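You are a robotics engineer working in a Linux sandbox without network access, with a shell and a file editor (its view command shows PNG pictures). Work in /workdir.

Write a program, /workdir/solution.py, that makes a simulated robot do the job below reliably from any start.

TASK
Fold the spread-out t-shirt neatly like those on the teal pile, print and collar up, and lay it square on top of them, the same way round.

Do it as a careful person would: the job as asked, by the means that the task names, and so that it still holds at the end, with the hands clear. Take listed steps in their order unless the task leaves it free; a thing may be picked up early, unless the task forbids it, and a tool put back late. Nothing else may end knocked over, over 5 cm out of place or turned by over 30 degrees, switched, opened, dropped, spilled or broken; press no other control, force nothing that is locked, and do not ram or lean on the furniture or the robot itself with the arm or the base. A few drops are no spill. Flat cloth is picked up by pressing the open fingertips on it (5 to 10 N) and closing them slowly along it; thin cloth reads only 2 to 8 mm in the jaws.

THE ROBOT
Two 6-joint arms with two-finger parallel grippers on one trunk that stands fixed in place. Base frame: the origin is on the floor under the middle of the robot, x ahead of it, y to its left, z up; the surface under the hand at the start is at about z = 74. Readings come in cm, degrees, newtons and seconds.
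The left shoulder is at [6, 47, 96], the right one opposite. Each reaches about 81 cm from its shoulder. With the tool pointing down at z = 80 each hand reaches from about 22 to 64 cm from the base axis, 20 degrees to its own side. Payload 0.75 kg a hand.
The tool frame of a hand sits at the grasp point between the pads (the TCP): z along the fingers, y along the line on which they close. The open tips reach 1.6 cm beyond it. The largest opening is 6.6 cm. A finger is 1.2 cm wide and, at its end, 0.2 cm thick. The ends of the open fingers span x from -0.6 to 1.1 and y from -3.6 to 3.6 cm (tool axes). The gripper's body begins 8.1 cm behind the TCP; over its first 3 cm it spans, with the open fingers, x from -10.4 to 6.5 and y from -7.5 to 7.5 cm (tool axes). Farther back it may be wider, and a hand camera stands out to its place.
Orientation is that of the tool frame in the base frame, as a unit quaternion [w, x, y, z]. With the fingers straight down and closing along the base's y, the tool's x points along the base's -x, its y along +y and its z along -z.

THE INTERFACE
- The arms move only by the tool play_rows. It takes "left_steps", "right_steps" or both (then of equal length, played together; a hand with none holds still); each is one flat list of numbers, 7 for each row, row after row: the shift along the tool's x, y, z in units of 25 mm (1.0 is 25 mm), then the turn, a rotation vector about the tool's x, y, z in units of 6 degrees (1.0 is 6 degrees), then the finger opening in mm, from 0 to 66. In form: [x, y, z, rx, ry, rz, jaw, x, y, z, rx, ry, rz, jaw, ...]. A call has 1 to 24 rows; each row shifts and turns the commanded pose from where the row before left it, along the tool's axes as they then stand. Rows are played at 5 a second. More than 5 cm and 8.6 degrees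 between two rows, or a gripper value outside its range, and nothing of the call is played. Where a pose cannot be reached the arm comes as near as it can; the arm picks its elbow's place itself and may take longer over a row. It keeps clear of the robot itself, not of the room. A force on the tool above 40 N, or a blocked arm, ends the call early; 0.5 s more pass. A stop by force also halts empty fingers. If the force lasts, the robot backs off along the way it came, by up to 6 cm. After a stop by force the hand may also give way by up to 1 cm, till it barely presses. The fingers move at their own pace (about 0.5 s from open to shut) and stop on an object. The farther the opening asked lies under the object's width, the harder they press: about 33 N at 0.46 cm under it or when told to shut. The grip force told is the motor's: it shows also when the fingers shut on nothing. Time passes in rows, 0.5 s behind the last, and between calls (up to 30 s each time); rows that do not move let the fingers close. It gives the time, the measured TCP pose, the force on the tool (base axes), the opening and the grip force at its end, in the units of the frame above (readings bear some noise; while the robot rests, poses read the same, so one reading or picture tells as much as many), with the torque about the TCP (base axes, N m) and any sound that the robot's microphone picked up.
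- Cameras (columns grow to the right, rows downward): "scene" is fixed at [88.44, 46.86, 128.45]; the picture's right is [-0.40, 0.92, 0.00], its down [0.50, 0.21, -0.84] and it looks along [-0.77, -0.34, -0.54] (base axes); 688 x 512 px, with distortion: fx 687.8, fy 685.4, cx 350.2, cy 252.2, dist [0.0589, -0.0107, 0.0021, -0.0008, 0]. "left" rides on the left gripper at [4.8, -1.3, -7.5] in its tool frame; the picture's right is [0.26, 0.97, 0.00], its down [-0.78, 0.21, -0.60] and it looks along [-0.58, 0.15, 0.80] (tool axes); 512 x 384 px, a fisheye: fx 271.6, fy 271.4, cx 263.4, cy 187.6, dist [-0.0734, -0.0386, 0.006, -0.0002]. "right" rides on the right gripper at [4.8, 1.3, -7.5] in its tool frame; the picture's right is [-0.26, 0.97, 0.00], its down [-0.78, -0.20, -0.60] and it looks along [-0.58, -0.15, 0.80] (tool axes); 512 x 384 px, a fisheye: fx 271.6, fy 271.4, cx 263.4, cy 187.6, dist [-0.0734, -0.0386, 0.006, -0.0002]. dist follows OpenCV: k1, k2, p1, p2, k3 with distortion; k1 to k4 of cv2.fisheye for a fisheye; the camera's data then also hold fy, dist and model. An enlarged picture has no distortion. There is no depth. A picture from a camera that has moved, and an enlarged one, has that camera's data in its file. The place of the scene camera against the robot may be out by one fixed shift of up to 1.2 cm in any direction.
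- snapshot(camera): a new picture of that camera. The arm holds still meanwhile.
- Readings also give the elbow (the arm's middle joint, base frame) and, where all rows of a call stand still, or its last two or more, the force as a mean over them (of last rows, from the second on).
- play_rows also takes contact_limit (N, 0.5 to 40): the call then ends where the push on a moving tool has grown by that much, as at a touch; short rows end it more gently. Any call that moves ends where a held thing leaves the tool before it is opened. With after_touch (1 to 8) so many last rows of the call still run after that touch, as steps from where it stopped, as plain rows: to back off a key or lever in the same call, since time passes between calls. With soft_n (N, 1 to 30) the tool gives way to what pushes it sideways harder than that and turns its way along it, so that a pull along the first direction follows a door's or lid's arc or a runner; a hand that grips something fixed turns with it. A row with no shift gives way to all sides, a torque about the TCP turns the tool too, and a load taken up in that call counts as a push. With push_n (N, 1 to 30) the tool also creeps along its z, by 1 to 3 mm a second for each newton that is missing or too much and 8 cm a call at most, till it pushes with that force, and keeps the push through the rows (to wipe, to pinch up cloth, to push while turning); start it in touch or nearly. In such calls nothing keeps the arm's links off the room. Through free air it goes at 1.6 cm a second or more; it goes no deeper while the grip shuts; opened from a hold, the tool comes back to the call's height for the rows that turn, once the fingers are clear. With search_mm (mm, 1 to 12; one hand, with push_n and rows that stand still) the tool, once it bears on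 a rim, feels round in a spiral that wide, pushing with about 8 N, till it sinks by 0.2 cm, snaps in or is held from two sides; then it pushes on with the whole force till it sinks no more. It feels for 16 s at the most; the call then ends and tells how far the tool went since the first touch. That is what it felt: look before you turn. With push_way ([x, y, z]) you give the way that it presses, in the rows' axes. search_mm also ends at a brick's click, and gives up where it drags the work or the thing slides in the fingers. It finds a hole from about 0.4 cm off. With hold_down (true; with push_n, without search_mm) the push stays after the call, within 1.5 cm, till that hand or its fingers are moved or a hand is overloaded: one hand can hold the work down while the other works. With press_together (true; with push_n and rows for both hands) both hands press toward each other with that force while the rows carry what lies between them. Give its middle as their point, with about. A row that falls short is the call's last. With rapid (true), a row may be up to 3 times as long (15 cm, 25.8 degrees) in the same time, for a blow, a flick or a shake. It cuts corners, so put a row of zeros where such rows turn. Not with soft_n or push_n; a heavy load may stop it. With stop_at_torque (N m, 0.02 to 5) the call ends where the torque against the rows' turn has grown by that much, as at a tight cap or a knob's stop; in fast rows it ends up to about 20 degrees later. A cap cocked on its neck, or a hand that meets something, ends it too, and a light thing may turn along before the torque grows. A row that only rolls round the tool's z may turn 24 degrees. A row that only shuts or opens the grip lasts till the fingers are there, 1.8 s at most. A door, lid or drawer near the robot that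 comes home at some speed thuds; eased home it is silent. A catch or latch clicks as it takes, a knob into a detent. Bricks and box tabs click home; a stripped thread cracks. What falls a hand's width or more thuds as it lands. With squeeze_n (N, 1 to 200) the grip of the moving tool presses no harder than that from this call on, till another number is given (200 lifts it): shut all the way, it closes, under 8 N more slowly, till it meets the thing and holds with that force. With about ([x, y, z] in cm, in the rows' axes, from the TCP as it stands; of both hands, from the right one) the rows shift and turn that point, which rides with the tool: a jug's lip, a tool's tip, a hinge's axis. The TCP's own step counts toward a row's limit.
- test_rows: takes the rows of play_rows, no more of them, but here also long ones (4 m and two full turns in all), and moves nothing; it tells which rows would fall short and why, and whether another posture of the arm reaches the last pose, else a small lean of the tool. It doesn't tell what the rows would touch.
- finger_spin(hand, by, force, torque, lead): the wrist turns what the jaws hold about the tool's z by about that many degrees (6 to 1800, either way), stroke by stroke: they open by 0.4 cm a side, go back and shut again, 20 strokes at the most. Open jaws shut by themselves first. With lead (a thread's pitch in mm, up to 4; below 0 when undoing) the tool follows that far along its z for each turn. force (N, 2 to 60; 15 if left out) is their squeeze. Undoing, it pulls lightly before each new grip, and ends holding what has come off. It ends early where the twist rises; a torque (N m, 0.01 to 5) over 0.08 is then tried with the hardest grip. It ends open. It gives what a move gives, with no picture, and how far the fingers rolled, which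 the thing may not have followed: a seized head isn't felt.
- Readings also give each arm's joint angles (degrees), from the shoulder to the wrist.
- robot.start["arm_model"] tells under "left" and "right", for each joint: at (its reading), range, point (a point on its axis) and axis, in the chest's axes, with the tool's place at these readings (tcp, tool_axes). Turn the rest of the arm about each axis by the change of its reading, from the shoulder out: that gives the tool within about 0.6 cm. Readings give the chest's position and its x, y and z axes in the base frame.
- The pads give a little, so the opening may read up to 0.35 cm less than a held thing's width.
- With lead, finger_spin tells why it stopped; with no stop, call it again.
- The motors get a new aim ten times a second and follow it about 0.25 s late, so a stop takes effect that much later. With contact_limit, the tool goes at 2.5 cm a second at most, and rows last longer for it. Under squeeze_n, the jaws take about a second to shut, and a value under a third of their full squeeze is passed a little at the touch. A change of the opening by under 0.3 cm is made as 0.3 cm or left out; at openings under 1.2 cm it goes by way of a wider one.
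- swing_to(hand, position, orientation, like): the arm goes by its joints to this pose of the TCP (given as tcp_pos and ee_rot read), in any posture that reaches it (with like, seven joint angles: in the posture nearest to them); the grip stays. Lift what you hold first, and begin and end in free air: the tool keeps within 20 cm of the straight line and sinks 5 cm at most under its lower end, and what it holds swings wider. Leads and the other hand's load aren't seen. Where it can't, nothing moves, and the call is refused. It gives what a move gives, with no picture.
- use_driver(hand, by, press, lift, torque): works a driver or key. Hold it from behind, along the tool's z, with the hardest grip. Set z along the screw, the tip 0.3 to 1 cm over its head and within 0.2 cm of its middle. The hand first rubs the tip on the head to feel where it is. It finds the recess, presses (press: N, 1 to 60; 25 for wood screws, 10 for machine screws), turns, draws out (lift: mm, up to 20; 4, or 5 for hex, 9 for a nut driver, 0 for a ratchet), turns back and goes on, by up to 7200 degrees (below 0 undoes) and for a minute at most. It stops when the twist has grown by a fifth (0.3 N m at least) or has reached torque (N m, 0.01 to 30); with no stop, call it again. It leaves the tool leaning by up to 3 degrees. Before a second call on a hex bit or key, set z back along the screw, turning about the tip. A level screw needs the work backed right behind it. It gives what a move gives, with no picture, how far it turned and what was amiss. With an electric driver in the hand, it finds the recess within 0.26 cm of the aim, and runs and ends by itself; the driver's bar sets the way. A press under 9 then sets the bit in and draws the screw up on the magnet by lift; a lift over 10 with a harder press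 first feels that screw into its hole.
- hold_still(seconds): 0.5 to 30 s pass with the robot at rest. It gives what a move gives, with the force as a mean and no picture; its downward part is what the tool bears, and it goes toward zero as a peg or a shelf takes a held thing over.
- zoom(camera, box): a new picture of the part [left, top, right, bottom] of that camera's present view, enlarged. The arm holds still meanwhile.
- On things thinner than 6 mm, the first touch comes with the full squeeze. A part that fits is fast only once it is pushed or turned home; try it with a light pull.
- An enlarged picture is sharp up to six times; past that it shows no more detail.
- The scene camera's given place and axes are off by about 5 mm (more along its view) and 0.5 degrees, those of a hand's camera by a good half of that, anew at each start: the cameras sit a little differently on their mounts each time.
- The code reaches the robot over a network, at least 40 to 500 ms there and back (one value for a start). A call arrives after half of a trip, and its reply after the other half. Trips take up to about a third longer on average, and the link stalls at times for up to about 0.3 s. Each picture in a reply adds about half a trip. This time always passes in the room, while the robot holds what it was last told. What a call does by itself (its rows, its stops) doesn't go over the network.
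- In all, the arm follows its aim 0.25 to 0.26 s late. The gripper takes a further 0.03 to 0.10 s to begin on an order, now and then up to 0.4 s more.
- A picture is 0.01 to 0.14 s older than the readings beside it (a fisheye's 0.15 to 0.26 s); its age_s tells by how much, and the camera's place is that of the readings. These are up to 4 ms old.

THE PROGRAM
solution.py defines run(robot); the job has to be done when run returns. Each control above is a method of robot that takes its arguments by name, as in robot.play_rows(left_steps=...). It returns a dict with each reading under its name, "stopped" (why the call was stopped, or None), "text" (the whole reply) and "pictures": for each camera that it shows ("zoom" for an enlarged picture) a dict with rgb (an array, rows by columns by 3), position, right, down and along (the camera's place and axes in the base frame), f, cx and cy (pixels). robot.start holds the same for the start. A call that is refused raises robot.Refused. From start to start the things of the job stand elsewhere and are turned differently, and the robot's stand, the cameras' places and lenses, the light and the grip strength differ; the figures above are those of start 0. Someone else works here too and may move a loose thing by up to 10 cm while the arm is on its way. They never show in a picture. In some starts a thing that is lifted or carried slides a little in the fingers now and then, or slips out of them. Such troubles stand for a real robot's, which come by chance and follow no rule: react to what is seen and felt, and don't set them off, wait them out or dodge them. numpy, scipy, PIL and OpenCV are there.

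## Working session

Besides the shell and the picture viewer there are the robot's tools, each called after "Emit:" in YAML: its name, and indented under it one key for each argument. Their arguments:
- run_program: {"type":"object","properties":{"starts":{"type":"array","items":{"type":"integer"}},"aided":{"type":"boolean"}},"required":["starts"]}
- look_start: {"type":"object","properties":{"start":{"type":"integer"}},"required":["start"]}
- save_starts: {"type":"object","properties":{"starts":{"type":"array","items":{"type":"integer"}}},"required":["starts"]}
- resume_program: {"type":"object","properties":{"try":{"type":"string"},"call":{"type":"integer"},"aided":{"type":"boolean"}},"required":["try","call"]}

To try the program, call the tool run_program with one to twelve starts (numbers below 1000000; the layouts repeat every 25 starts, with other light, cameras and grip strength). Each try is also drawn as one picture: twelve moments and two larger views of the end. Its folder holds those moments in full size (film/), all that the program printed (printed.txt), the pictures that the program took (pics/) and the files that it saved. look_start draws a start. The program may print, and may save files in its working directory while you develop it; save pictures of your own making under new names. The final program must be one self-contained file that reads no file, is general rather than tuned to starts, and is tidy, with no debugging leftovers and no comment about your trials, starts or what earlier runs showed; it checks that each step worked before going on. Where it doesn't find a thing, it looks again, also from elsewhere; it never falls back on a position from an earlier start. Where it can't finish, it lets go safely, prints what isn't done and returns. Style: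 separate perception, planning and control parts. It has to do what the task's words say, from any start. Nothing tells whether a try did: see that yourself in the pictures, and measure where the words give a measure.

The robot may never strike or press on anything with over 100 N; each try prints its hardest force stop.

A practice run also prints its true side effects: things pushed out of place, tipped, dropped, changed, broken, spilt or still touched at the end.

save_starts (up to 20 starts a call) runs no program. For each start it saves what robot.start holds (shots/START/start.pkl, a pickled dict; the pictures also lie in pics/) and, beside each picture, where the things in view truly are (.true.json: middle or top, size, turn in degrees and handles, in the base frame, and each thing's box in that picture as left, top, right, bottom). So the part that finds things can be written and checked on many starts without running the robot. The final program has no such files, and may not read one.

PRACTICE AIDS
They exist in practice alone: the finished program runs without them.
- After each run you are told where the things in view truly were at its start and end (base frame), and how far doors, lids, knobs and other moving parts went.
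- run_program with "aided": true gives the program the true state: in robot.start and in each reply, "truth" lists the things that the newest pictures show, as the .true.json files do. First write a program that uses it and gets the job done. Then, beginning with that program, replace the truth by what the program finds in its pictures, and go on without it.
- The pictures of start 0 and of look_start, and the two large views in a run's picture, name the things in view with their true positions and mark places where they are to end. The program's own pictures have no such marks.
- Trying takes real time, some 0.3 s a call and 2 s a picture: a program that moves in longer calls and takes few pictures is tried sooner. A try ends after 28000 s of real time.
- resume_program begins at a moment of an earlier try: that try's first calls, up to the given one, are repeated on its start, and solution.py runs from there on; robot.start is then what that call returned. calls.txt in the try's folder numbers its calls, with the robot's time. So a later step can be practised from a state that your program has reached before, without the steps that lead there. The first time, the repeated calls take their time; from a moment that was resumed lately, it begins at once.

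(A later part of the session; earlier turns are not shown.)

View /workdir/pics/s.png

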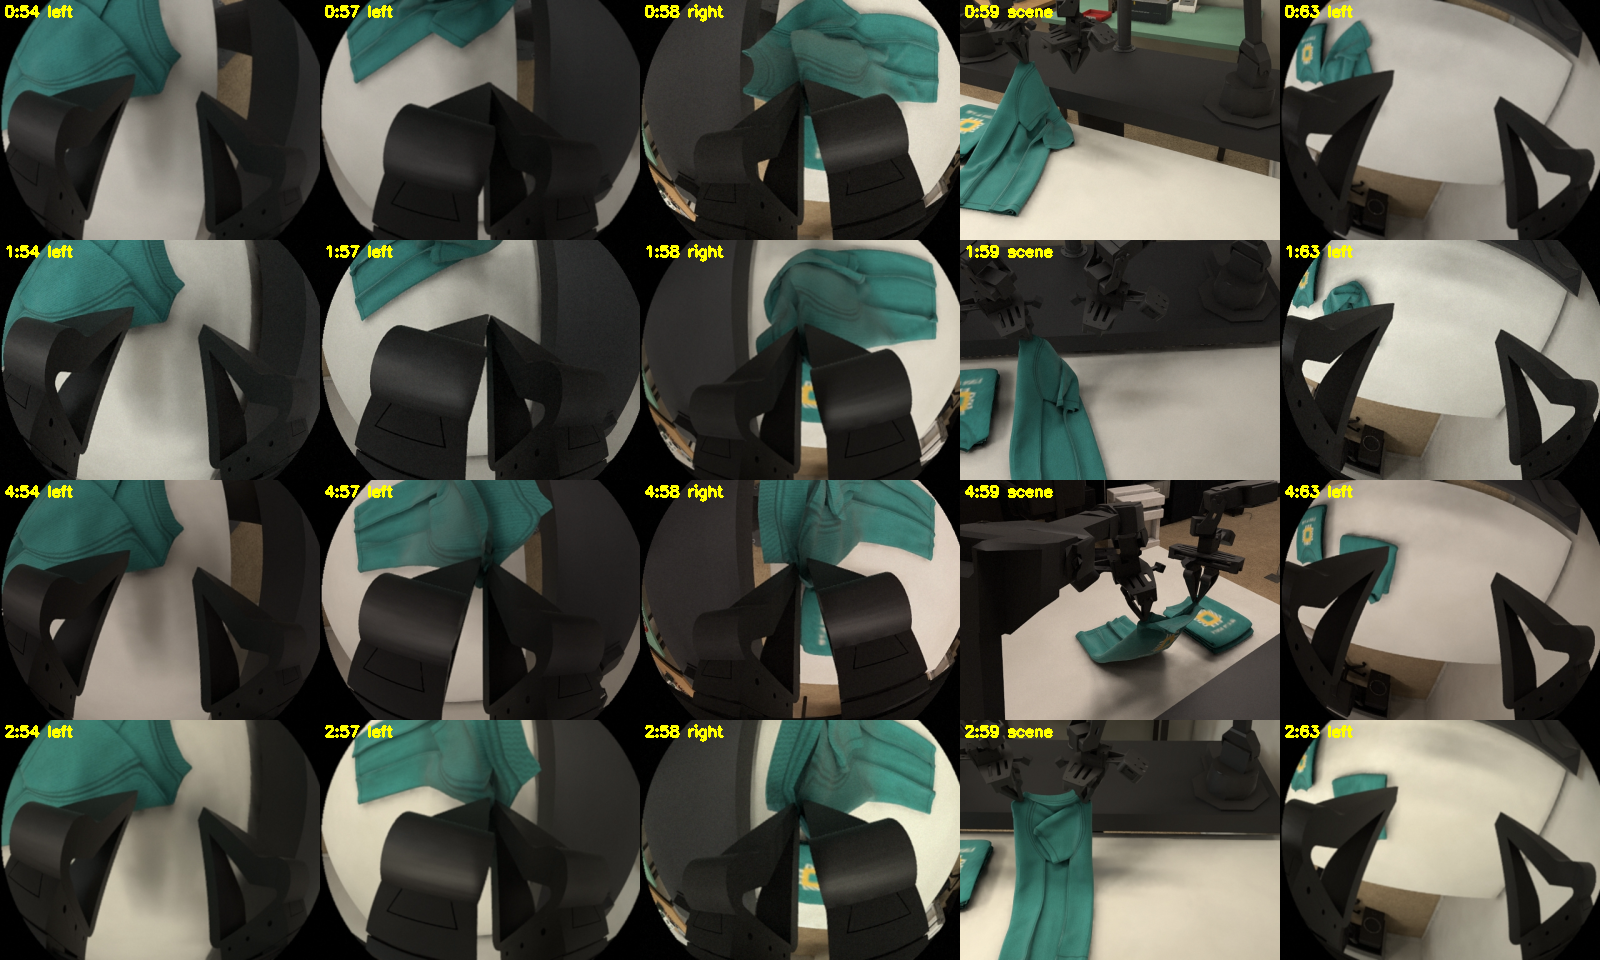

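```bash
cd /workdir; ls; ls src dev runs | head -120; cat mk.sh; wc -l src/*; cat src/a_head.py
```

```text
__pycache__
dev
main.py
mk.sh
pics
runs
shots
solution.py
src
start0
dev:
all.py
base.py
cal.pkl
cal.py
cal2.py
cam.py
e1.py
e10.py
e2.py
e3.py
e4.py
e5.py
e6.py
e7.py
e8.py
e9.py
fe.py
grid.py
mock.py
per.py
rv.py
sheet.py
sv.py
t1.py
t2.py
t3.py

runs:
002_start1
003_start0
004_start3
004_start7
004_start8
005_start3
006_start0
006_start10
006_start3
006_start4
006_start6
006_start9
007_start0
007_start1
007_start10
007_start11
007_start2
007_start3
007_start4
007_start5
007_start6
007_start7
007_start8
007_start9
008_start0
008_start1
008_start10
008_start11
008_start2
008_start3
008_start4
008_start5
008_start6
008_start7
008_start8
008_start9
009_start0
009_start1
009_start10
009_start11
009_start2
009_start3
009_start4
009_start5
009_start6
009_start7
009_start8
009_start9
010_start1
011_start0
011_start1
011_start2
011_start3
011_start4
011_start5
012_start1
013_start2
014_start5
015_start0
016_start0
016_start1
016_start2
016_start3
016_start4
016_start5

src:
a_head.py
b_perception.py
c_planning.py
d_control.py
e_job.py
z_debug.py
#!/bin/sh
# mk.sh [final | extra-file]
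cd /workdir
cat src/a_head.py src/b_perception.py src/c_planning.py src/d_control.py src/e_job.py > main.py
if [ "$1" = final ]; then cp main.py solution.py; else cat main.py src/z_debug.py $1 > solution.py; fi
python3 -m pyflakes main.py 2>/dev/null; python3 -m py_compile solution.py; awk 'length>120{print FILENAME": "FNR": long"}' main.py
  151 src/a_head.py
  333 src/b_perception.py
  218 src/c_planning.py
  126 src/d_control.py
  153 src/e_job.py
   84 src/z_debug.py
 1065 total
"""Fold a spread-out t-shirt like those on the pile and lay it square on top of them.

Lengths are in cm, angles in degrees and jaw openings in mm. A hand's pose is that of its fingertips.
"""
import copy
import re
from collections import namedtuple

import cv2
import numpy as np
from scipy.ndimage import map_coordinates
from scipy.spatial.transform import Rotation

HANDS = ("left", "right")
TABLE = 74.0
UP = np.array([0.0, 0.0, 1.0])
LEFT, RIGHT = 1, -1
OPEN = 66

Pose = namedtuple("Pose", "tip rot jaw")


class Unfinished(Exception):
    """The job cannot be taken further."""


# ---------------------------------------------------------------- geometry

def unit(vector):
    return np.asarray(vector, float) / max(np.linalg.norm(vector), 1e-9)


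def heading(yaw):
    return np.array([np.cos(np.radians(yaw)), np.sin(np.radians(yaw)), 0.0])


def yaw_of(vector):
    return np.degrees(np.arctan2(vector[1], vector[0]))


def wrap(angle, period=360):
    return (angle + period / 2) % period - period / 2


def turn(degrees):
    """Rotation matrix of a rotation vector."""
    return Rotation.from_rotvec(np.radians(degrees)).as_matrix()


def turn_between(first, second):
    """Rotation vector, in the first one's axes, that leads to the second."""
    return np.degrees(Rotation.from_matrix(first.T @ second).as_rotvec())


def tool(yaw):
    """Fingers straight down, closing across the given heading."""
    return turn(UP * yaw) @ np.diag([-1.0, 1.0, -1.0])


def at_height(point, z):
    return np.array([point[0], point[1], z], float)


class Frame:
    """Axes on the table: u runs from hem to collar and v to the left of it."""

    def __init__(self, origin, yaw):
        self.origin, self.yaw = at_height(origin, 0), yaw
        self.u, self.v = heading(yaw), heading(yaw + 90)

    def __call__(self, u, v, z=TABLE):
        return self.origin + u * self.u + v * self.v + z * UP

    def local(self, points):
        offset = np.asarray(points)[..., :2] - self.origin[:2]
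        return np.stack([offset @ self.u[:2], offset @ self.v[:2]], -1)

    def toward(self, other, share, pivot=0):
        """The frame part of the way to another, turning about its point (pivot, 0)."""
        yaw = self.yaw + share * wrap(other.yaw - self.yaw)
        return Frame((1 - share) * self(pivot, 0) + share * other(pivot, 0) - pivot * heading(yaw), yaw)


# ---------------------------------------------------------------- arm model

SHOULDER = {"left": np.array([6.0, 47.0, 96.0]), "right": np.array([6.0, -47.0, 96.0])}
UPPER_ARM, FOREARM, WRIST_TO_TIP, TCP_TO_TIP = 30.6, 30.0, 21.6, 1.6


def bearing(hand, point):
    return yaw_of(point - SHOULDER[hand])


def elbow_and_wrist(hand, tip, rot):
    wrist = tip - WRIST_TO_TIP * rot[:, 2]
    span = wrist - SHOULDER[hand]
    length = np.linalg.norm(span)
    cosine = (UPPER_ARM ** 2 + length ** 2 - FOREARM ** 2) / (2 * UPPER_ARM * length)
    slope = np.arccos(span[2] / length) - np.arccos(min(cosine, 1))
    return SHOULDER[hand] + UPPER_ARM * (heading(yaw_of(span)) * np.sin(slope) + UP * np.cos(slope)), wrist


def reachable(hand, tip, rot):
    """Whether shoulder and elbow stay short of their stops."""
    elbow, wrist = elbow_and_wrist(hand, tip, rot)
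    return np.linalg.norm(wrist - SHOULDER[hand]) < 59.6 and elbow[2] - SHOULDER[hand][2] > 6.6


def lean(hand, tip, rot, axis=None, depth=0.0):
    """Lean the tool outward about a level axis as little as it takes to reach the tip and `depth` below it."""
    tangent = heading(bearing(hand, tip) - 90)
    axis = tangent if axis is None else axis * np.sign(axis @ tangent)
    for angle in range(60):
        leaning = turn(axis * angle) @ rot
        if reachable(hand, tip, leaning) and reachable(hand, tip - depth * UP, leaning):
            break
    return leaning


def tilt(rot):
    return np.degrees(np.arccos(np.clip(-rot[2, 2], -1, 1)))


def error_basis(hand, tip, rot, point):
    """Turn and shift of a point on the hand per degree of each joint's offset and per cm of the shoulder's."""
    shoulder = SHOULDER[hand]
    elbow, wrist = elbow_and_wrist(hand, tip, rot)
    forward = heading(bearing(hand, wrist))
    across, forearm = np.cross(UP, forward), unit(wrist - elbow)
    joints = [(UP, shoulder), (across, shoulder), (forward, shoulder), (across, elbow),
              (forearm, wrist), (unit(np.cross(forearm, rot[:, 2])), wrist), (rot[:, 2], wrist)]
    columns = [np.r_[axis, np.radians(1) * np.cross(axis, point - centre)] for axis, centre in joints]
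    return np.c_[np.array(columns).T, np.eye(6)[:, 3:]]


class Calibration:
    """How far the arms and the cameras truly lie from where they are read."""

    ARM = np.array([1, 1, .3, 1, 2, 2, 3, .3, .3, .3])
    MOUNT = np.array([.3, .3, .3, .25, .25, .25])
    SPREAD = {"left": np.r_[ARM, MOUNT], "right": np.r_[ARM, MOUNT], "scene": np.array([.5, .5, .5, 1, 1, 1])}

    def __init__(self):
        self.values = {camera: np.zeros(len(spread)) for camera, spread in self.SPREAD.items()}

    def shifted(self, hand, tip, rot, sign):
        """The true pose of a read one (sign 1), or the reading of a true one (sign -1)."""
        error = sign * error_basis(hand, tip, rot, tip) @ self.values[hand][:len(self.ARM)]
        return tip + error[3:], turn(error[:3]) @ rot
```

```bash
cd /workdir; cat src/b_perception.py
```

```text
# ---------------------------------------------------------------- perception

class View:
    """One picture: where it shows cloth or bare table, and the rays along the border between them."""

    TEAL, BRIGHT = 0.14, 70

    def __init__(self, camera, picture, hand_pose=None):
        self.camera = camera
        self.position = np.array(picture["position"], float)
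        left, _, right = np.linalg.svd(np.array([picture["right"], picture["down"], picture["along"]], float).T)
        self.axes = left @ right
        self.lens = np.array([[picture["f"], 0, picture["cx"]],
                              [0, picture.get("fy", picture["f"]), picture["cy"]], [0, 0, 1.0]])
        self.distortion = np.array(picture.get("dist", [0] * 5), float)
        self.fisheye = picture.get("model") == "fisheye"
        self.basis = np.eye(6)
        if hand_pose:
            self.basis = np.c_[error_basis(camera, *hand_pose, self.position), np.kron(np.eye(2), hand_pose[1])]

        red, green, blue = cv2.GaussianBlur(picture["rgb"].astype(np.float32), (0, 0), 0.8).transpose(2, 0, 1)
        teal = np.minimum(green - red, 1.5 * (blue - red)) / (green + red + 20)
        cloth = cv2.morphologyEx((teal > self.TEAL).astype(np.uint8), cv2.MORPH_OPEN, np.ones((3, 3), np.uint8))
        contours = [c for c in cv2.findContours(cloth, cv2.RETR_EXTERNAL, cv2.CHAIN_APPROX_NONE)[0] if len(c) > 30]
        filled = cv2.drawContours(np.zeros_like(cloth), contours, -1, 1, cv2.FILLED) > 0
        self.labels = np.where(filled, 1.0, -1.0 * (green > self.BRIGHT)).astype(np.float32)
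        self.printed = (filled & (cloth == 0) & (green > self.BRIGHT)).astype(np.float32)
        self.border = self._rays(self._border_pixels(contours, filled, teal, green))

    def _border_pixels(self, contours, filled, teal, green):
        """Sub-pixel points of the cloth's outline, except where the dark robot or the picture's rim makes it."""
        def sample(image, pixels):
            return map_coordinates(image, pixels.T[::-1], order=1, mode="nearest")

        pixels = np.concatenate([c[::2, 0] for c in contours] + [np.zeros((0, 2))])
        slope_y, slope_x = np.gradient(cv2.GaussianBlur(filled.astype(np.float32), (0, 0), 2))
        out = -np.c_[sample(slope_x, pixels), sample(slope_y, pixels)]
        out /= np.linalg.norm(out, axis=1)[:, None] + 1e-9
        beyond = sample(green, pixels + 3.5 * out)
        good = (beyond > np.maximum(sample(green, pixels - 3 * out), self.BRIGHT))
        good &= sample(teal, pixels + 4 * out) < self.TEAL / 2
        good &= (pixels > 4).all(1) & (pixels < np.array(filled.shape[::-1]) - 5).all(1)
        if self.fisheye:
            good &= np.linalg.norm(pixels - self.lens[:2, 2], axis=1) < 0.9 * self.lens[0, 0]
        inner, outer = sample(teal, pixels), sample(teal, pixels + 1.5 * out)
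        step = np.clip(1.5 * (inner - self.TEAL) / np.maximum(inner - outer, 1e-3), -1, 2)
        return (pixels + out * step[:, None])[good]

    def _rays(self, pixels):
        if not len(pixels):
            return np.zeros((0, 3))
        undistort = cv2.fisheye.undistortPoints if self.fisheye else cv2.undistortPoints
        flat = undistort(pixels.reshape(-1, 1, 2), self.lens, self.distortion).reshape(-1, 2)
        rays = np.c_[flat, np.ones(len(flat))] @ self.axes.T
        rays /= np.linalg.norm(rays, axis=1)[:, None]
        return rays[rays[:, 2] < -0.3]

    def correction(self, calibration):
        """The camera's true place and the turn that puts its rays right."""
        error = self.basis @ calibration.values[self.camera]
        return self.position + error[3:], turn(error[:3])

    def sample(self, image, points, calibration):
        """Values of an image at points of the room; 0 where they are out of view."""
        position, twist = self.correction(calibration)
        local = (points - position) @ twist @ self.axes
        in_view = local[:, 2] > np.linalg.norm(local, axis=1) * (0.55 if self.fisheye else 0.75)
        local[~in_view] = UP
        project = cv2.fisheye.projectPoints if self.fisheye else cv2.projectPoints
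        pixels = project(local.reshape(-1, 1, 3), np.zeros(3), np.zeros(3), self.lens, self.distortion)[0]
        return in_view * map_coordinates(image, pixels.reshape(-1, 2).T[::-1], order=1)


def polygon_distance(points, polygon):
    """Distance from a polygon's outline, negative inside."""
    edges = np.roll(polygon, -1, 0) - polygon
    dx, dy = points[:, :1] - polygon[:, 0], points[:, 1:] - polygon[:, 1]
    along = np.clip((dx * edges[:, 0] + dy * edges[:, 1]) / (edges ** 2).sum(1), 0, 1)
    distance = np.sqrt(((dx - along * edges[:, 0]) ** 2 + (dy - along * edges[:, 1]) ** 2).min(1))
    crossings = ((dy < 0) != (dy < edges[:, 1])) & ((dx * edges[:, 1] < dy * edges[:, 0]) == (edges[:, 1] > 0))
    return np.where(crossings.sum(1) % 2, -distance, distance)


class Garment:
    """A t-shirt's outline on the table, cut off along the folds that it has."""

    HALF = np.array([(0, 16.65), (26.5, 16.65), (24.6, 20.6), (34, 26),
                     (41.1, 13.8), (44.2, 6.6), (45.1, 5.4), (43.9, 3)])
    PATTERN = np.vstack([HALF, [(43.5, 0)], HALF[::-1] * [1, -1]])
    HEM_CORNER, SLEEVE_CORNER, LENGTH = HALF[0], HALF[3], HALF[:, 0].max()
    X, Y, YAW, SIZE, HEIGHT = range(5)
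    SIDE, END = {LEFT: [5, 6], RIGHT: [7, 8]}, [9, 10]
    THIN, NO_FOLD = 0.3, 99

    def __init__(self):
        self.values = np.array([0, 0, 0, 1, self.THIN] + [self.NO_FOLD] * 4 + [-self.NO_FOLD] * 2, float)
        self.prior = self.values.copy()
        self.spread = np.array([20, 20, 30, 0.03] + [0] * 7, float)

    def expect(self, index, value, spread):
        """Set values, and how far a fit may take them from there."""
        self.values[index] = self.prior[index] = value
        self.spread[index] = spread
        return self

    def place(self, frame):
        return self.expect([self.X, self.Y, self.YAW], [*frame.origin[:2], frame.yaw], [20, 20, 30])

    def keep_shape(self, slack):
        """Take the measured shape as known, but for this much slack in the folds."""
        folds = [index for index in self.SIDE[LEFT] + self.SIDE[RIGHT] + self.END if self.spread[index]]
        self.expect(folds, self.values[folds], slack)
        return self.expect([self.SIZE, self.HEIGHT], self.values[[self.SIZE, self.HEIGHT]], 0)

    def copy(self):
        return copy.deepcopy(self)

    @property
    def frame(self):
        return Frame(self.values[:2], self.values[self.YAW])

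    @property
    def size(self):
        return self.values[self.SIZE]

    @property
    def length(self):
        return self.LENGTH * self.size

    @property
    def top(self):
        return TABLE + self.values[self.HEIGHT]

    @property
    def start(self):
        """Where the outline begins along u: at the hem, or at the fold across."""
        return max(self.values[self.END].mean(), 0)

    @property
    def middle(self):
        return self.frame((self.start + self.length) / 2, 0)

    def is_folded(self, side):
        return self.values[self.SIDE[side]].max() < self.NO_FOLD / 2

    def fold_line(self, side, u):
        """Distance from the centre line to the fold on one side."""
        first, last = self.values[self.SIDE[side]]
        return first + (last - first) * (u - self.start) / (self.length - self.start)

    def box(self):
        """With both sides folded: a frame in the middle of the end opposite the collar, the length and the width."""
        ends = [self.frame(u, (self.fold_line(LEFT, u) - self.fold_line(RIGHT, u)) / 2)
                for u in (self.start, self.length)]
        width = self.values[self.SIDE[LEFT] + self.SIDE[RIGHT]].sum() / 2
        return Frame(ends[0], yaw_of(ends[1] - ends[0])), self.length - self.start, width

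    def distance(self, points):
        """Distance from the outline, negative inside."""
        local = self.frame.local(points)
        u, v = local.T
        left, right = self.values[self.END]
        return np.max([polygon_distance(local, self.PATTERN * self.size), v - self.fold_line(LEFT, u),
                       -v - self.fold_line(RIGHT, u), (left + right) / 2 + (left - right) * v / 20 - u], 0)

    def miss(self, origins, rays):
        """How far rays pass outside the garment, given its thickness."""
        left, right = (self.values[self.HEIGHT] if self.is_folded(side) else self.THIN for side in (LEFT, RIGHT))
        height = np.where(self.frame.local(strike(origins, rays, TABLE))[:, 1] > 0, left, right)
        return np.min([self.distance(strike(origins, rays, TABLE + share * height)) for share in (0.2, 0.85)], 0)

    def outline(self, step=1.0):
        """Evenly spaced points of the outline."""
        corners = np.vstack([self.PATTERN, self.PATTERN[:1]]) * self.size
        run = np.r_[0, np.cumsum(np.linalg.norm(np.diff(corners, axis=0), axis=1))]
        u, v = (np.interp(np.arange(0, run[-1], step), run, axis) for axis in corners.T)
        u = np.maximum(u, self.start)
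        v = np.clip(v, -self.fold_line(RIGHT, u), self.fold_line(LEFT, u))
        cells = np.unique(np.round(np.c_[u, v] / step), axis=0, return_index=True)[1]
        return np.array([self.frame(u[i], v[i]) for i in cells])


def strike(origins, rays, z):
    """Where rays meet a level."""
    return origins + rays * ((z - origins[:, 2]) / rays[:, 2])[:, None]


class Sight:
    """Pictures of one state of the table, taken together."""

    XS, YS = np.arange(5.0, 100), np.arange(-65.0, 75)
    GRID = np.stack(np.meshgrid(XS, YS, [TABLE], indexing="ij"), -1).reshape(-1, 3)

    def __init__(self, views, calibration):
        self.views, self.calibration = views, calibration

    def rays(self):
        origins, rays = [], []
        for view in self.views:
            position, twist = view.correction(self.calibration)
            origins.append(np.tile(position, (len(view.border), 1)))
            rays.append(view.border @ twist.T)
        return np.concatenate(origins), np.concatenate(rays)

    def cloth_at(self, points):
        """1 where the pictures show cloth, -1 where they show none, 0 where they don't tell."""
        votes = np.array([view.sample(view.labels, points, self.calibration) for view in self.views])
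        return votes.sum(0) / np.maximum(np.abs(votes).sum(0), 1)

    def print_area(self, garment):
        """Square cm of print that show on top of a garment."""
        cells = self.GRID[garment.distance(self.GRID) < -1.5] + UP * (garment.top - TABLE)
        return max(view.sample(view.printed, cells, self.calibration).sum() for view in self.views)

    def search(self, garment, turns, radius=np.inf, others=()):
        """Move a garment to where it covers most cloth and least table, within a radius of where it was."""
        cloth = self.cloth_at(self.GRID)
        for other in others:
            cloth[other.distance(self.GRID) < 1] = -1
        cloth = cloth.reshape(len(self.XS), -1)
        allowed = np.linalg.norm(self.GRID - garment.middle, axis=1) < radius
        span = np.arange(-36.0, 37)
        patch = np.stack(np.meshgrid(span, span, indexing="ij"), -1).reshape(-1, 2)
        pivot, trial, found = (garment.start + garment.length) / 2, garment.copy(), []
        for yaw in garment.frame.yaw + np.asarray(turns):
            inside = trial.place(Frame(-pivot * heading(yaw), yaw)).distance(patch) < 0
            score = cv2.filter2D(cloth, -1, inside.reshape(len(span), -1) * 1.0, borderType=cv2.BORDER_CONSTANT)
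            score = np.where(allowed, score.ravel(), -np.inf)
            found.append((score.max(), yaw, score.argmax()))
        _, yaw, cell = max(found)
        garment.place(Frame(self.GRID[cell] - pivot * heading(yaw), yaw))

    def fit(self, garments, calibrate=False, scales=(3, 2, 2, 1.3, 1.3, .8, .8, .5, .5, .4, .4)):
        """Fit outlines, and the calibration if asked, to the border rays. Returns how many rays agree."""
        cameras = list(self.calibration.values) if calibrate else []
        for scale in scales:
            origins, rays = self.rays()
            misses = np.array([garment.miss(origins, rays) for garment in garments])
            owner, miss = misses.argmin(0), misses.min(0)
            reach = (TABLE - origins[:, 2]) / rays[:, 2]
            slopes, pulls, spreads, normal = [], [], [], np.zeros((len(miss), 2))
            for number, garment in enumerate(garments):
                mine = (owner == number) & (miss < 12)
                slope = np.zeros((len(miss), len(garment.values)))
                for index in np.flatnonzero(garment.spread):
                    trial = garment.copy()
                    trial.values[index] += 1e-4
                    slope[mine, index] = (trial.miss(origins[mine], rays[mine]) - miss[mine]) / 1e-4
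                normal -= slope[:, :2]
                slopes.append(slope)
                pulls.append(garment.prior - garment.values)
                spreads.append(garment.spread)
            shift = np.c_[normal, -(normal * rays[:, :2]).sum(1) / rays[:, 2]]
            by_pose = np.c_[np.radians(1) * reach[:, None] * np.cross(rays, shift), shift]
            parts = np.split(by_pose, np.cumsum([len(view.border) for view in self.views])[:-1])
            for camera in cameras:
                values = self.calibration.values[camera]
                slopes.append(np.vstack([part @ view.basis if view.camera == camera
                                         else np.zeros((len(part), len(values)))
                                         for part, view in zip(parts, self.views)]))
                pulls.append(-values)
                spreads.append(Calibration.SPREAD[camera])
            slope, pull, spread = np.hstack(slopes), np.concatenate(pulls), np.concatenate(spreads)
            stiffness = 1 / np.maximum(spread, 1e-6) ** 2
            weight = 0.3 * (45 / np.maximum(reach, 35)) ** 2 / (scale ** 2 + miss ** 2) / (1 + (miss / scale / 3) ** 2)
            step = np.linalg.solve(slope.T @ (slope * weight[:, None]) + np.diag(stiffness),
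                                   stiffness * pull - slope.T @ (weight * miss))
            for values in [g.values for g in garments] + [self.calibration.values[c] for c in cameras]:
                values += step[:len(values)]
                step = step[len(values):]
        return np.exp(-(miss / 0.4) ** 2).sum()

    def border_of(self, garment, others=()):
        """Border points that belong to a garment, and how far outside its outline each lies."""
        origins, rays = self.rays()
        miss = garment.miss(origins, rays)
        mine = miss < np.min([np.full(len(miss), 12.0)] + [other.miss(origins, rays) for other in others], 0)
        return strike(origins, rays, (TABLE + garment.top) / 2)[mine], miss[mine]

    def local_offset(self, garment, point):
        """How far the cloth round a point of the outline lies off the fitted shape."""
        points, miss = self.border_of(garment)
        near = (np.linalg.norm(points - point, axis=1) < 6) & (np.abs(miss) < 2.5)
        points, miss = points[near], miss[near]
        normal = np.stack([garment.distance(points + 1e-3 * axis) - garment.distance(points)
                           for axis in np.eye(3)], -1) / 1e-3
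        return np.linalg.solve(normal.T @ normal + 5 * np.eye(3), normal.T @ miss)

    def agreement(self, garments):
        """Share of the border near the garments that runs along their outlines."""
        origins, rays = self.rays()
        miss = np.min([garment.miss(origins, rays) for garment in garments], 0)
        return (np.sum(np.abs(miss) < 1.5) + 10) / (np.sum(miss < 12) + 10)

    def bare_area(self, garment):
        """Square cm of table that show where a garment should lie."""
        return np.sum(self.cloth_at(self.GRID[garment.distance(self.GRID) < -1.5]) < -0.5)

    def support(self, garment, others=()):
        """Share of a garment's outline that the pictures bear out."""
        points, miss = self.border_of(garment, others)
        points = points[np.abs(miss) < 1, :2]
        if not len(points):
            return 0.0
        gaps = np.linalg.norm(garment.outline()[:, None, :2] - points, axis=2).min(1)
        return np.mean(gaps < 1.5 + garment.values[Garment.HEIGHT] / 4)


def folded(size, width, length, height):
    """Outline of a fully folded shirt of about these measures."""
    garment = Garment().expect(Garment.SIZE, size, 0).expect(Garment.HEIGHT, height, 0.4 * height)
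    garment.expect(Garment.SIDE[LEFT] + Garment.SIDE[RIGHT], width / 2, 1.5)
    return garment.expect(Garment.END, garment.length - length, 2)


def find_spread_shirt(sight):
    """Find the spread shirt and calibrate the arms and cameras on its outline."""
    shirt = Garment()
    sight.search(shirt, range(-180, 180, 5))
    sight.fit([shirt], calibrate=True, scales=(6, 6, 4, 4, 3, 3, 2, 2, 1.3, 1.3, .8, .8, .5, .5))
    return shirt


def find_pile(sight, shirt):
    """Find the pile, and which way its collar lies."""
    pile = folded(shirt.size, 0.42 * shirt.length, 0.5 * shirt.length, 4)
    sight.search(pile, range(-90, 90, 6), others=[shirt])
    pivot = (pile.start + pile.length) / 2
    trials = [pile.copy().place(Frame(pile.middle - pivot * heading(yaw), yaw))
              for yaw in wrap(pile.frame.yaw + np.arange(0, 360, 90))]
    return max(trials, key=lambda trial: sight.fit([shirt.copy(), trial]))
```

```bash
cd /workdir; cat src/c_planning.py src/d_control.py
```

```text
# ---------------------------------------------------------------- planning

VIEWPOINTS = [{"left": ((42, 30, 98), 50), "right": ((40, -4, 98), -50)},
              {"left": ((45, 33, 106), -80), "right": ((40, -22, 106), 80)},
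              {"left": ((28, 22, 110), 0), "right": ((30, -14, 110), 20)}]
NEAREST_X = 25.0  # nearer than this, a hand at the table meets the robot's own frame

# A station is a place for the shirt where both hands reach all that a fold needs. The shirt is slid there by
# two fingertips on its leading side (holds, in its own axes), on a way that bulges round the pile.
Station = namedtuple("Station", "frame holds bulge")
SIDE_STATIONS = {LEFT: Station(Frame((39.5, -4), 62), {"left": (38, 12), "right": (7, -14)}, (0, 0)),
                 RIGHT: Station(Frame((30.5, -5.5), 84), {"left": (35, 5), "right": (3, 4)}, (0, 0))}
ACROSS_STATION = Station(Frame((69.5, 1), 180), {"left": (37, -3), "right": (10, 5)}, (5, 6))

# A grip is the pose in which open fingers press on the cloth, and the hand's shift while they close.
Grip = namedtuple("Grip", "pose shift")


def reaching(hand, tip, yaw, jaw, apart=0.0, depth=1.0):
    """Pose at a tip, leaning outward about the closing axis by `apart`, and further if the reach asks for it."""
    rot = tool(yaw)
    axis = rot[:, 1] * np.sign(rot[:, 1] @ heading(bearing(hand, tip) - 90))
    return Pose(tip, lean(hand, tip, turn(axis * apart) @ rot, depth=depth), jaw)


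def view_poses(viewpoint):
    return {hand: reaching(hand, np.array(tip, float), yaw, OPEN) for hand, (tip, yaw) in viewpoint.items()}


def raised(pose, height):
    return pose._replace(tip=pose.tip + height * UP)


def clear_of_pile(station, shirt, pile):
    """The station, moved to the left as far as it takes for the shirt to lie clear of the pile."""
    frame = station.frame
    while pile.distance(shirt.copy().place(frame).outline()).min() < 2.5:
        frame = Frame(frame.origin + (0, 0.5, 0), frame.yaw)
    return station._replace(frame=frame)


def plan_slide(shirt, station):
    """Fingertip paths that slide the shirt to a station and keep it taut between the hands."""
    start, goal = shirt.frame, station.frame
    bulge = at_height(station.bulge, 0) * min(abs(wrap(goal.yaw - start.yaw)) / 90, 1)

    def frame_at(share):
        frame = start.toward(goal, share, shirt.length / 2)
        return Frame(frame.origin + bulge * np.sin(np.pi * share), frame.yaw)

    def usable(hand, hold):
        tips = [frame_at(share)(*hold) for share in (0, 0.5, 1)]
        return all(tip[0] > NEAREST_X + 1.5 and tilt(reaching(hand, tip, 0, 0).rot) < 30 for tip in tips)

    inside = start.local(Sight.GRID[shirt.distance(Sight.GRID) < -2.2])
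    holds = {}
    for hand, wanted in station.holds.items():
        nearest = inside[np.argsort(np.linalg.norm(inside - np.multiply(wanted, shirt.size), axis=1))]
        holds[hand] = next((hold for hold in nearest if usable(hand, hold)), None)
    if any(hold is None for hold in holds.values()) or np.linalg.norm(holds["left"] - holds["right"]) < 20:
        raise Unfinished("the shirt lies where the hands cannot slide it")

    way = max(np.linalg.norm(goal(*hold) - start(*hold)) for hold in holds.values())
    frames = [frame_at(share) for share in np.linspace(0, 1, int(way / 1.6) + 3)]
    halfway, paths = frame_at(0.5), {}
    for hand, hold in holds.items():
        stretch = 0.5 * unit(hold - np.mean(list(holds.values()), 0))
        yaw = bearing(hand, halfway(*hold)) - halfway.yaw
        paths[hand] = [reaching(hand, frame(*(hold + stretch * min(i / 3, 1)), shirt.top), frame.yaw + yaw, 0, depth=3)
                       for i, frame in enumerate(frames)]
    return paths


class SideFold:
    """One side is taken at hem and sleeve, carried over in an arc and stroked flat."""

    JAW, STROKE_JAW = 40, 25
    EDGE = {"left": (32.3, 25.0), "right": (2.2, 16.65)}
    TAKE_UP = {"left": 6.6, "right": 5.4}  # cloth in the fingers, below them and in the bend of the fold
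    STROKE = {"left": 6.0, "right": 5.0}

    def __init__(self, shirt, side, line, edge_offsets):
        frame, self.inward = shirt.frame, -side * shirt.frame.v
        self.yaw, self.grips, self.ends = frame.yaw, {}, {}
        self.height = (shirt.top if shirt.is_folded(-side) else TABLE + 0.6) + 1.7
        for hand, (u, v) in self.edge_points(shirt).items():
            tip = frame(u, side * (v - 1), TABLE + Garment.THIN) + edge_offsets[hand]
            rot = tool(frame.yaw)
            pose = Pose(tip, lean(hand, tip, rot, axis=rot[:, 1], depth=2), self.JAW)
            self.grips[hand] = Grip(pose, self.inward * 0.9)
            self.ends[hand] = frame(u, side * (2 * line(u) - v + self.TAKE_UP[hand]), self.height)

    @classmethod
    def edge_points(cls, shirt):
        return {hand: np.multiply(point, shirt.size) for hand, point in cls.EDGE.items()}

    def within_reach(self):
        grips = [grip.pose for grip in self.grips.values()]
        strokes = [path[-1] for path in self.release().values()]
        return (all(tilt(pose.rot) < 20 for pose in grips) and all(tilt(pose.rot) < 30 for pose in strokes)
                and all(pose.tip[0] > NEAREST_X - 1.5 for pose in grips + strokes))

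    def carry(self, tips):
        paths = {}
        for hand, start in tips.items():
            end = self.ends[hand] + 1.3 * UP
            rise = 0.4 * np.linalg.norm(end - start)
            paths[hand] = [reaching(hand, start + (end - start) * (1 - np.cos(angle)) / 2 + rise * np.sin(angle) * UP,
                                    self.yaw, 0) for angle in np.linspace(0, np.pi, 13)[1:]]
        return paths

    def release(self):
        return {hand: [reaching(hand, end + self.inward * way, self.yaw, jaw)
                       for way, jaw in stroke(self.STROKE[hand], self.STROKE_JAW)]
                for hand, end in self.ends.items()}


def stroke(length, jaw):
    """Way and jaw opening, step by step, of letting go and stroking on."""
    return [(0, 0), (0.25, jaw)] + [(0.25 + length * share, jaw) for share in (0.15, 0.4, 0.7, 1)]


def side_by_side(frame, places, jaws=0, half_span=7.2):
    """Paths of both hands, leaning apart, through places (u, z) on the axis of a frame that points ahead."""
    jaws = np.broadcast_to(jaws, len(places))
    return {hand: [reaching(hand, frame(u, side * half_span, z), frame.yaw + side * 70, jaw, apart=11, depth=1.5)
                   for (u, z), jaw in zip(places, jaws)]
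            for hand, side in zip(HANDS, (LEFT, RIGHT))}


def joined(*parts):
    return {hand: [pose for part in parts for pose in part[hand]] for hand in parts[0]}


class FoldAcross:
    """The strip is lifted by its shoulders, which draws the hem nearer, and the collar is laid over the hem."""

    JAW, INSET, LIFT = 40, 2.5, 22.5

    def __init__(self, strip, length):
        box, self.strip_length, _ = strip.box()
        self.frame, self.length = Frame(box(self.strip_length, 0), box.yaw + 180), length
        poses = side_by_side(self.frame, [(self.INSET, TABLE + 0.5)], self.JAW, half_span=6.9)
        self.grips = {hand: Grip(path[0], self.frame.u * 0.8) for hand, path in poses.items()}

    def within_reach(self):
        return all(NEAREST_X - 1 < grip.pose.tip[0] < NEAREST_X + 5 and abs(grip.pose.tip[1]) < 13
                   for grip in self.grips.values()) and abs(wrap(self.frame.yaw)) < 8

    def lift(self):
        return side_by_side(self.frame, [(self.INSET + 0.6 + np.sin(np.pi * share), TABLE + 1 + self.LIFT * share)
                                         for share in np.linspace(0, 1, 8)[1:]])

    def drawn_hem(self, tips):
        """Where the hem comes to lie, along the frame, with the fingertips lifted to these places."""
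        tip = np.mean(list(tips.values()), 0)
        return self.frame.local(tip)[0] + self.strip_length - self.INSET - (0.9 * (tip[2] - TABLE) - 5.7)

    def spine(self, hem):
        """Where the fold has to lie for the upper half to get its length."""
        return hem - (self.strip_length - self.length - 3.0)

    def end(self, hem):
        return self.spine(hem) + self.length - 4.9

    def carry(self, hem):
        start, over, end = self.INSET + 0.6, self.spine(hem) - 2, self.end(hem)
        top = TABLE + self.length - 1.4
        level = [((start + over) / 2, (top + TABLE + self.LIFT) / 2), (over, top)]
        arc = [(over + (end - over) * np.sin(angle), TABLE + 4.5 + (top - TABLE - 4.5) * np.cos(angle))
               for angle in np.linspace(0, np.pi / 2, 10)[1:]]
        return side_by_side(self.frame, level + arc)

    def release(self, hem):
        ways, jaws = zip(*stroke(4.5, 25))
        return side_by_side(self.frame, [(self.end(hem) + way, TABLE + 3.5) for way in ways], jaws)


class Transfer:
    """The folded shirt is taken at the corners of its fold, hung over the pile and laid down collar first."""

    JAW, INSET, LIFT = 55, 1.2, 27

    def __init__(self, parcel):
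        self.frame, self.length, _ = parcel.box()
        poses = side_by_side(self.frame, [(self.INSET, TABLE + 1.3)], self.JAW, half_span=6.9)
        self.grips = {hand: Grip(path[0], self.frame.u * 0.85) for hand, path in poses.items()}

    def lift(self):
        return side_by_side(self.frame, [(self.INSET + 10 * share ** 2, TABLE + 2 + self.LIFT * share)
                                         for share in np.linspace(0, 1, 7)[1:]])

    def target(self, pile):
        """The frame that the folded shirt gets when it lies centred on the pile."""
        box, length, _ = pile.box()
        return Frame(box((length - self.length) / 2, 0), box.yaw)

    def carry(self, pile):
        target = self.target(pile)
        start = Frame(self.frame(self.INSET + 10, 0), self.frame.yaw)
        end = Frame(target(self.length + 1, 1.5), target.yaw)
        return joined(*[side_by_side(start.toward(end, share), [(0, pile.top + self.length + 2.5)])
                        for share in np.linspace(0, 1, 7)[1:]])

    def lower(self, pile):
        target, parts = self.target(pile), []
        for share in np.linspace(0, 1, 13):
            back = (share + np.sin(share * np.pi / 2)) / 2
            high = (1 - share + np.cos(share * np.pi / 2)) / 2
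            place = (2 + (self.length - 1) * (1 - back), pile.top + 3 + (self.length - 4.5) * high)
            parts.append(side_by_side(Frame(target(0, 1.5 * (1 - share)), target.yaw), [place]))
        return joined(*parts)

    def release(self, pile):
        ways, jaws = zip(*stroke(0.3, 45))
        return side_by_side(self.target(pile), [(2 - way, pile.top + 2.5) for way in ways], jaws)


# ---------------------------------------------------------------- control

class Arms:
    """Moves the hands through true poses, and tells where they are and whether they hold cloth."""

    MAX_ROWS, MAX_SHIFT, MAX_TURN = 24, 4.9, 8.4

    def __init__(self, robot, calibration):
        self.robot, self.calibration, self.reading = robot, calibration, robot.start
        self.aim = {hand: Pose(*self.read(hand), min(10 * self.reading[f"{hand}_opening"], OPEN)) for hand in HANDS}

    def read(self, hand):
        w, x, y, z = self.reading[f"{hand}_ee_rot"]
        rot = Rotation.from_quat([x, y, z, w]).as_matrix()
        return np.array(self.reading[f"{hand}_tcp_pos"]) + TCP_TO_TIP * rot[:, 2], rot

    def pose(self, hand):
        return Pose(*self.calibration.shifted(hand, *self.read(hand), 1), self.aim[hand].jaw)

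    def tips(self):
        return {hand: self.pose(hand).tip for hand in HANDS}

    def holds(self, hand):
        return self.aim[hand].jaw == 0 and self.reading[f"{hand}_opening"] > 0.1

    def follow(self, paths, step=4.4, trim=(0, 0, 0), **options):
        """Go through paths of equal length. `trim` is the share of the present lag to make up for, by axis."""
        poses = {}
        for hand, path in paths.items():
            lag = np.clip(self.aim[hand].tip - self.read(hand)[0], -2.5, 2.5) * trim
            poses[hand] = [self.aim[hand]]
            for pose in path:
                tip, rot = self.calibration.shifted(hand, pose.tip, pose.rot, -1)
                poses[hand].append(Pose(tip + lag, rot, pose.jaw))
        rows = []
        for legs in zip(*[zip(path, path[1:]) for path in poses.values()]):
            count = max(max(np.linalg.norm(b.tip - a.tip) / step, np.linalg.norm(turn_between(a.rot, b.rot)) / 7.5)
                        for a, b in legs)
            for share in np.linspace(0, 1, int(count) + 2)[1:]:
                rows.append({hand: self._between(hand, a, b, share) for hand, (a, b) in zip(poses, legs)})
        return self._play(rows, options)

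    @staticmethod
    def _between(hand, first, second, share):
        tip = first.tip + share * (second.tip - first.tip)
        rot = first.rot @ turn(share * turn_between(first.rot, second.rot))
        return Pose(tip, lean(hand, tip, rot), first.jaw + share * (second.jaw - first.jaw))

    def _step(self, hand, pose):
        """The seven numbers that take a hand's aim toward a pose."""
        aim = self.aim[hand]
        twist = turn_between(aim.rot, pose.rot)
        twist *= min(1, self.MAX_TURN / max(np.linalg.norm(twist), 1e-9))
        rot = aim.rot @ turn(twist)
        swing = TCP_TO_TIP * (rot[:, 2] - aim.rot[:, 2])
        shift = pose.tip - aim.tip - swing
        shift *= min(1, self.MAX_SHIFT / max(np.linalg.norm(shift), 1e-9))
        self.aim[hand] = Pose(aim.tip + shift + swing, rot, float(np.clip(pose.jaw, 0, OPEN)))
        return [float(value) for value in (*aim.rot.T @ shift / 2.5, *twist / 6, self.aim[hand].jaw)]

    def _play(self, rows, options):
        """Play rows, going on past those that fall short. False if a force or repeated stops ended it."""
        stops = 0
        while rows:
            batch = rows[:self.MAX_ROWS]
            steps = {f"{hand}_steps": [value for row in batch for value in self._step(hand, row[hand])]
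                     for hand in batch[0]}
            self.reading = self.robot.play_rows(**steps, **options)
            stopped = self.reading["stopped"] or ""
            early = re.search(r"(?:stopped in|the arm can:) row (\d+)", self.reading["text"])
            done = int(np.clip(int(early.group(1)), 1, len(batch))) if early else len(batch)
            last, rows = batch[done - 1], rows[done:]
            if early or stopped or "push_n" in options:
                for hand, pose in last.items():
                    self.aim[hand] = Pose(*self.read(hand), pose.jaw)
            if "push_n" in options and rows:
                sunk = {hand: self.aim[hand].tip[2] - pose.tip[2] for hand, pose in last.items()}
                rows = [{hand: raised(pose, sunk[hand]) for hand, pose in row.items()} for row in [last] * 2 + rows]
            stops += bool(early)
            if (stopped and "left the tool" not in stopped) or stops > 8:
                return False
        return True

    def travel(self, goals):
        """Rise clear of the cloth, then go to poses in free air."""
        paths = {}
        for hand, goal in goals.items():
            here = self.pose(hand)
            clear = raised(here, float(np.clip(TABLE + 15 - here.tip[2], 0, 8)))
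            paths[hand] = [clear, goal, goal]
        if not self.follow(paths):
            raise Unfinished("an arm was stopped on its way")

    def hover(self, poses):
        """Come to rest above poses, from the outside so that the hands keep apart while they turn."""
        above = {hand: raised(pose, 7) for hand, pose in poses.items()}
        outward = 4 * unit(above["left"].tip - above["right"].tip)
        self.travel({hand: pose._replace(tip=pose.tip + side * outward + 4 * UP)
                     for (hand, pose), side in zip(sorted(above.items()), (LEFT, RIGHT))})
        self.follow({hand: [pose, pose] for hand, pose in above.items()})

    def press(self, paths, force, rest):
        """Set the fingertips on the first poses of paths, then go along them while pressing down."""
        self.follow({hand: [raised(path[0], 2), raised(path[0], 0.6)] for hand, path in paths.items()})
        return self.follow({hand: [raised(path[0], 0.2)] * rest + [raised(pose, 0.2) for pose in path[1:]]
                            for hand, path in paths.items()}, trim=(1, 1, 0.7), push_n=force)

    def pinch(self, grips):
        """Press the open fingers on the cloth and close them slowly. Returns the hands that got none."""
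        shares = np.r_[np.linspace(0, 1, 8), 1]
        self.press({hand: [Pose(pose.tip + shift * share, pose.rot, pose.jaw * (1 - share)) for share in shares]
                    for hand, (pose, shift) in grips.items()}, force=6, rest=6)
        return [hand for hand in grips if not self.holds(hand)]

    def let_go(self, hands=HANDS):
        """Lift the fingertips off, open them and rise."""
        poses = {hand: self.pose(hand) for hand in hands}
        self.follow({hand: [raised(pose, 1.5), raised(pose, 1.8)._replace(jaw=40), raised(pose, 6)._replace(jaw=40)]
                     for hand, pose in poses.items()})

    def views(self, cameras=HANDS + ("scene",), pictures=None):
        """New pictures, or given ones, of the robot as it stands."""
        return [View(camera, (pictures or self.robot.snapshot(camera=camera)["pictures"])[camera],
                     self.read(camera) if camera in HANDS else None) for camera in cameras]
```

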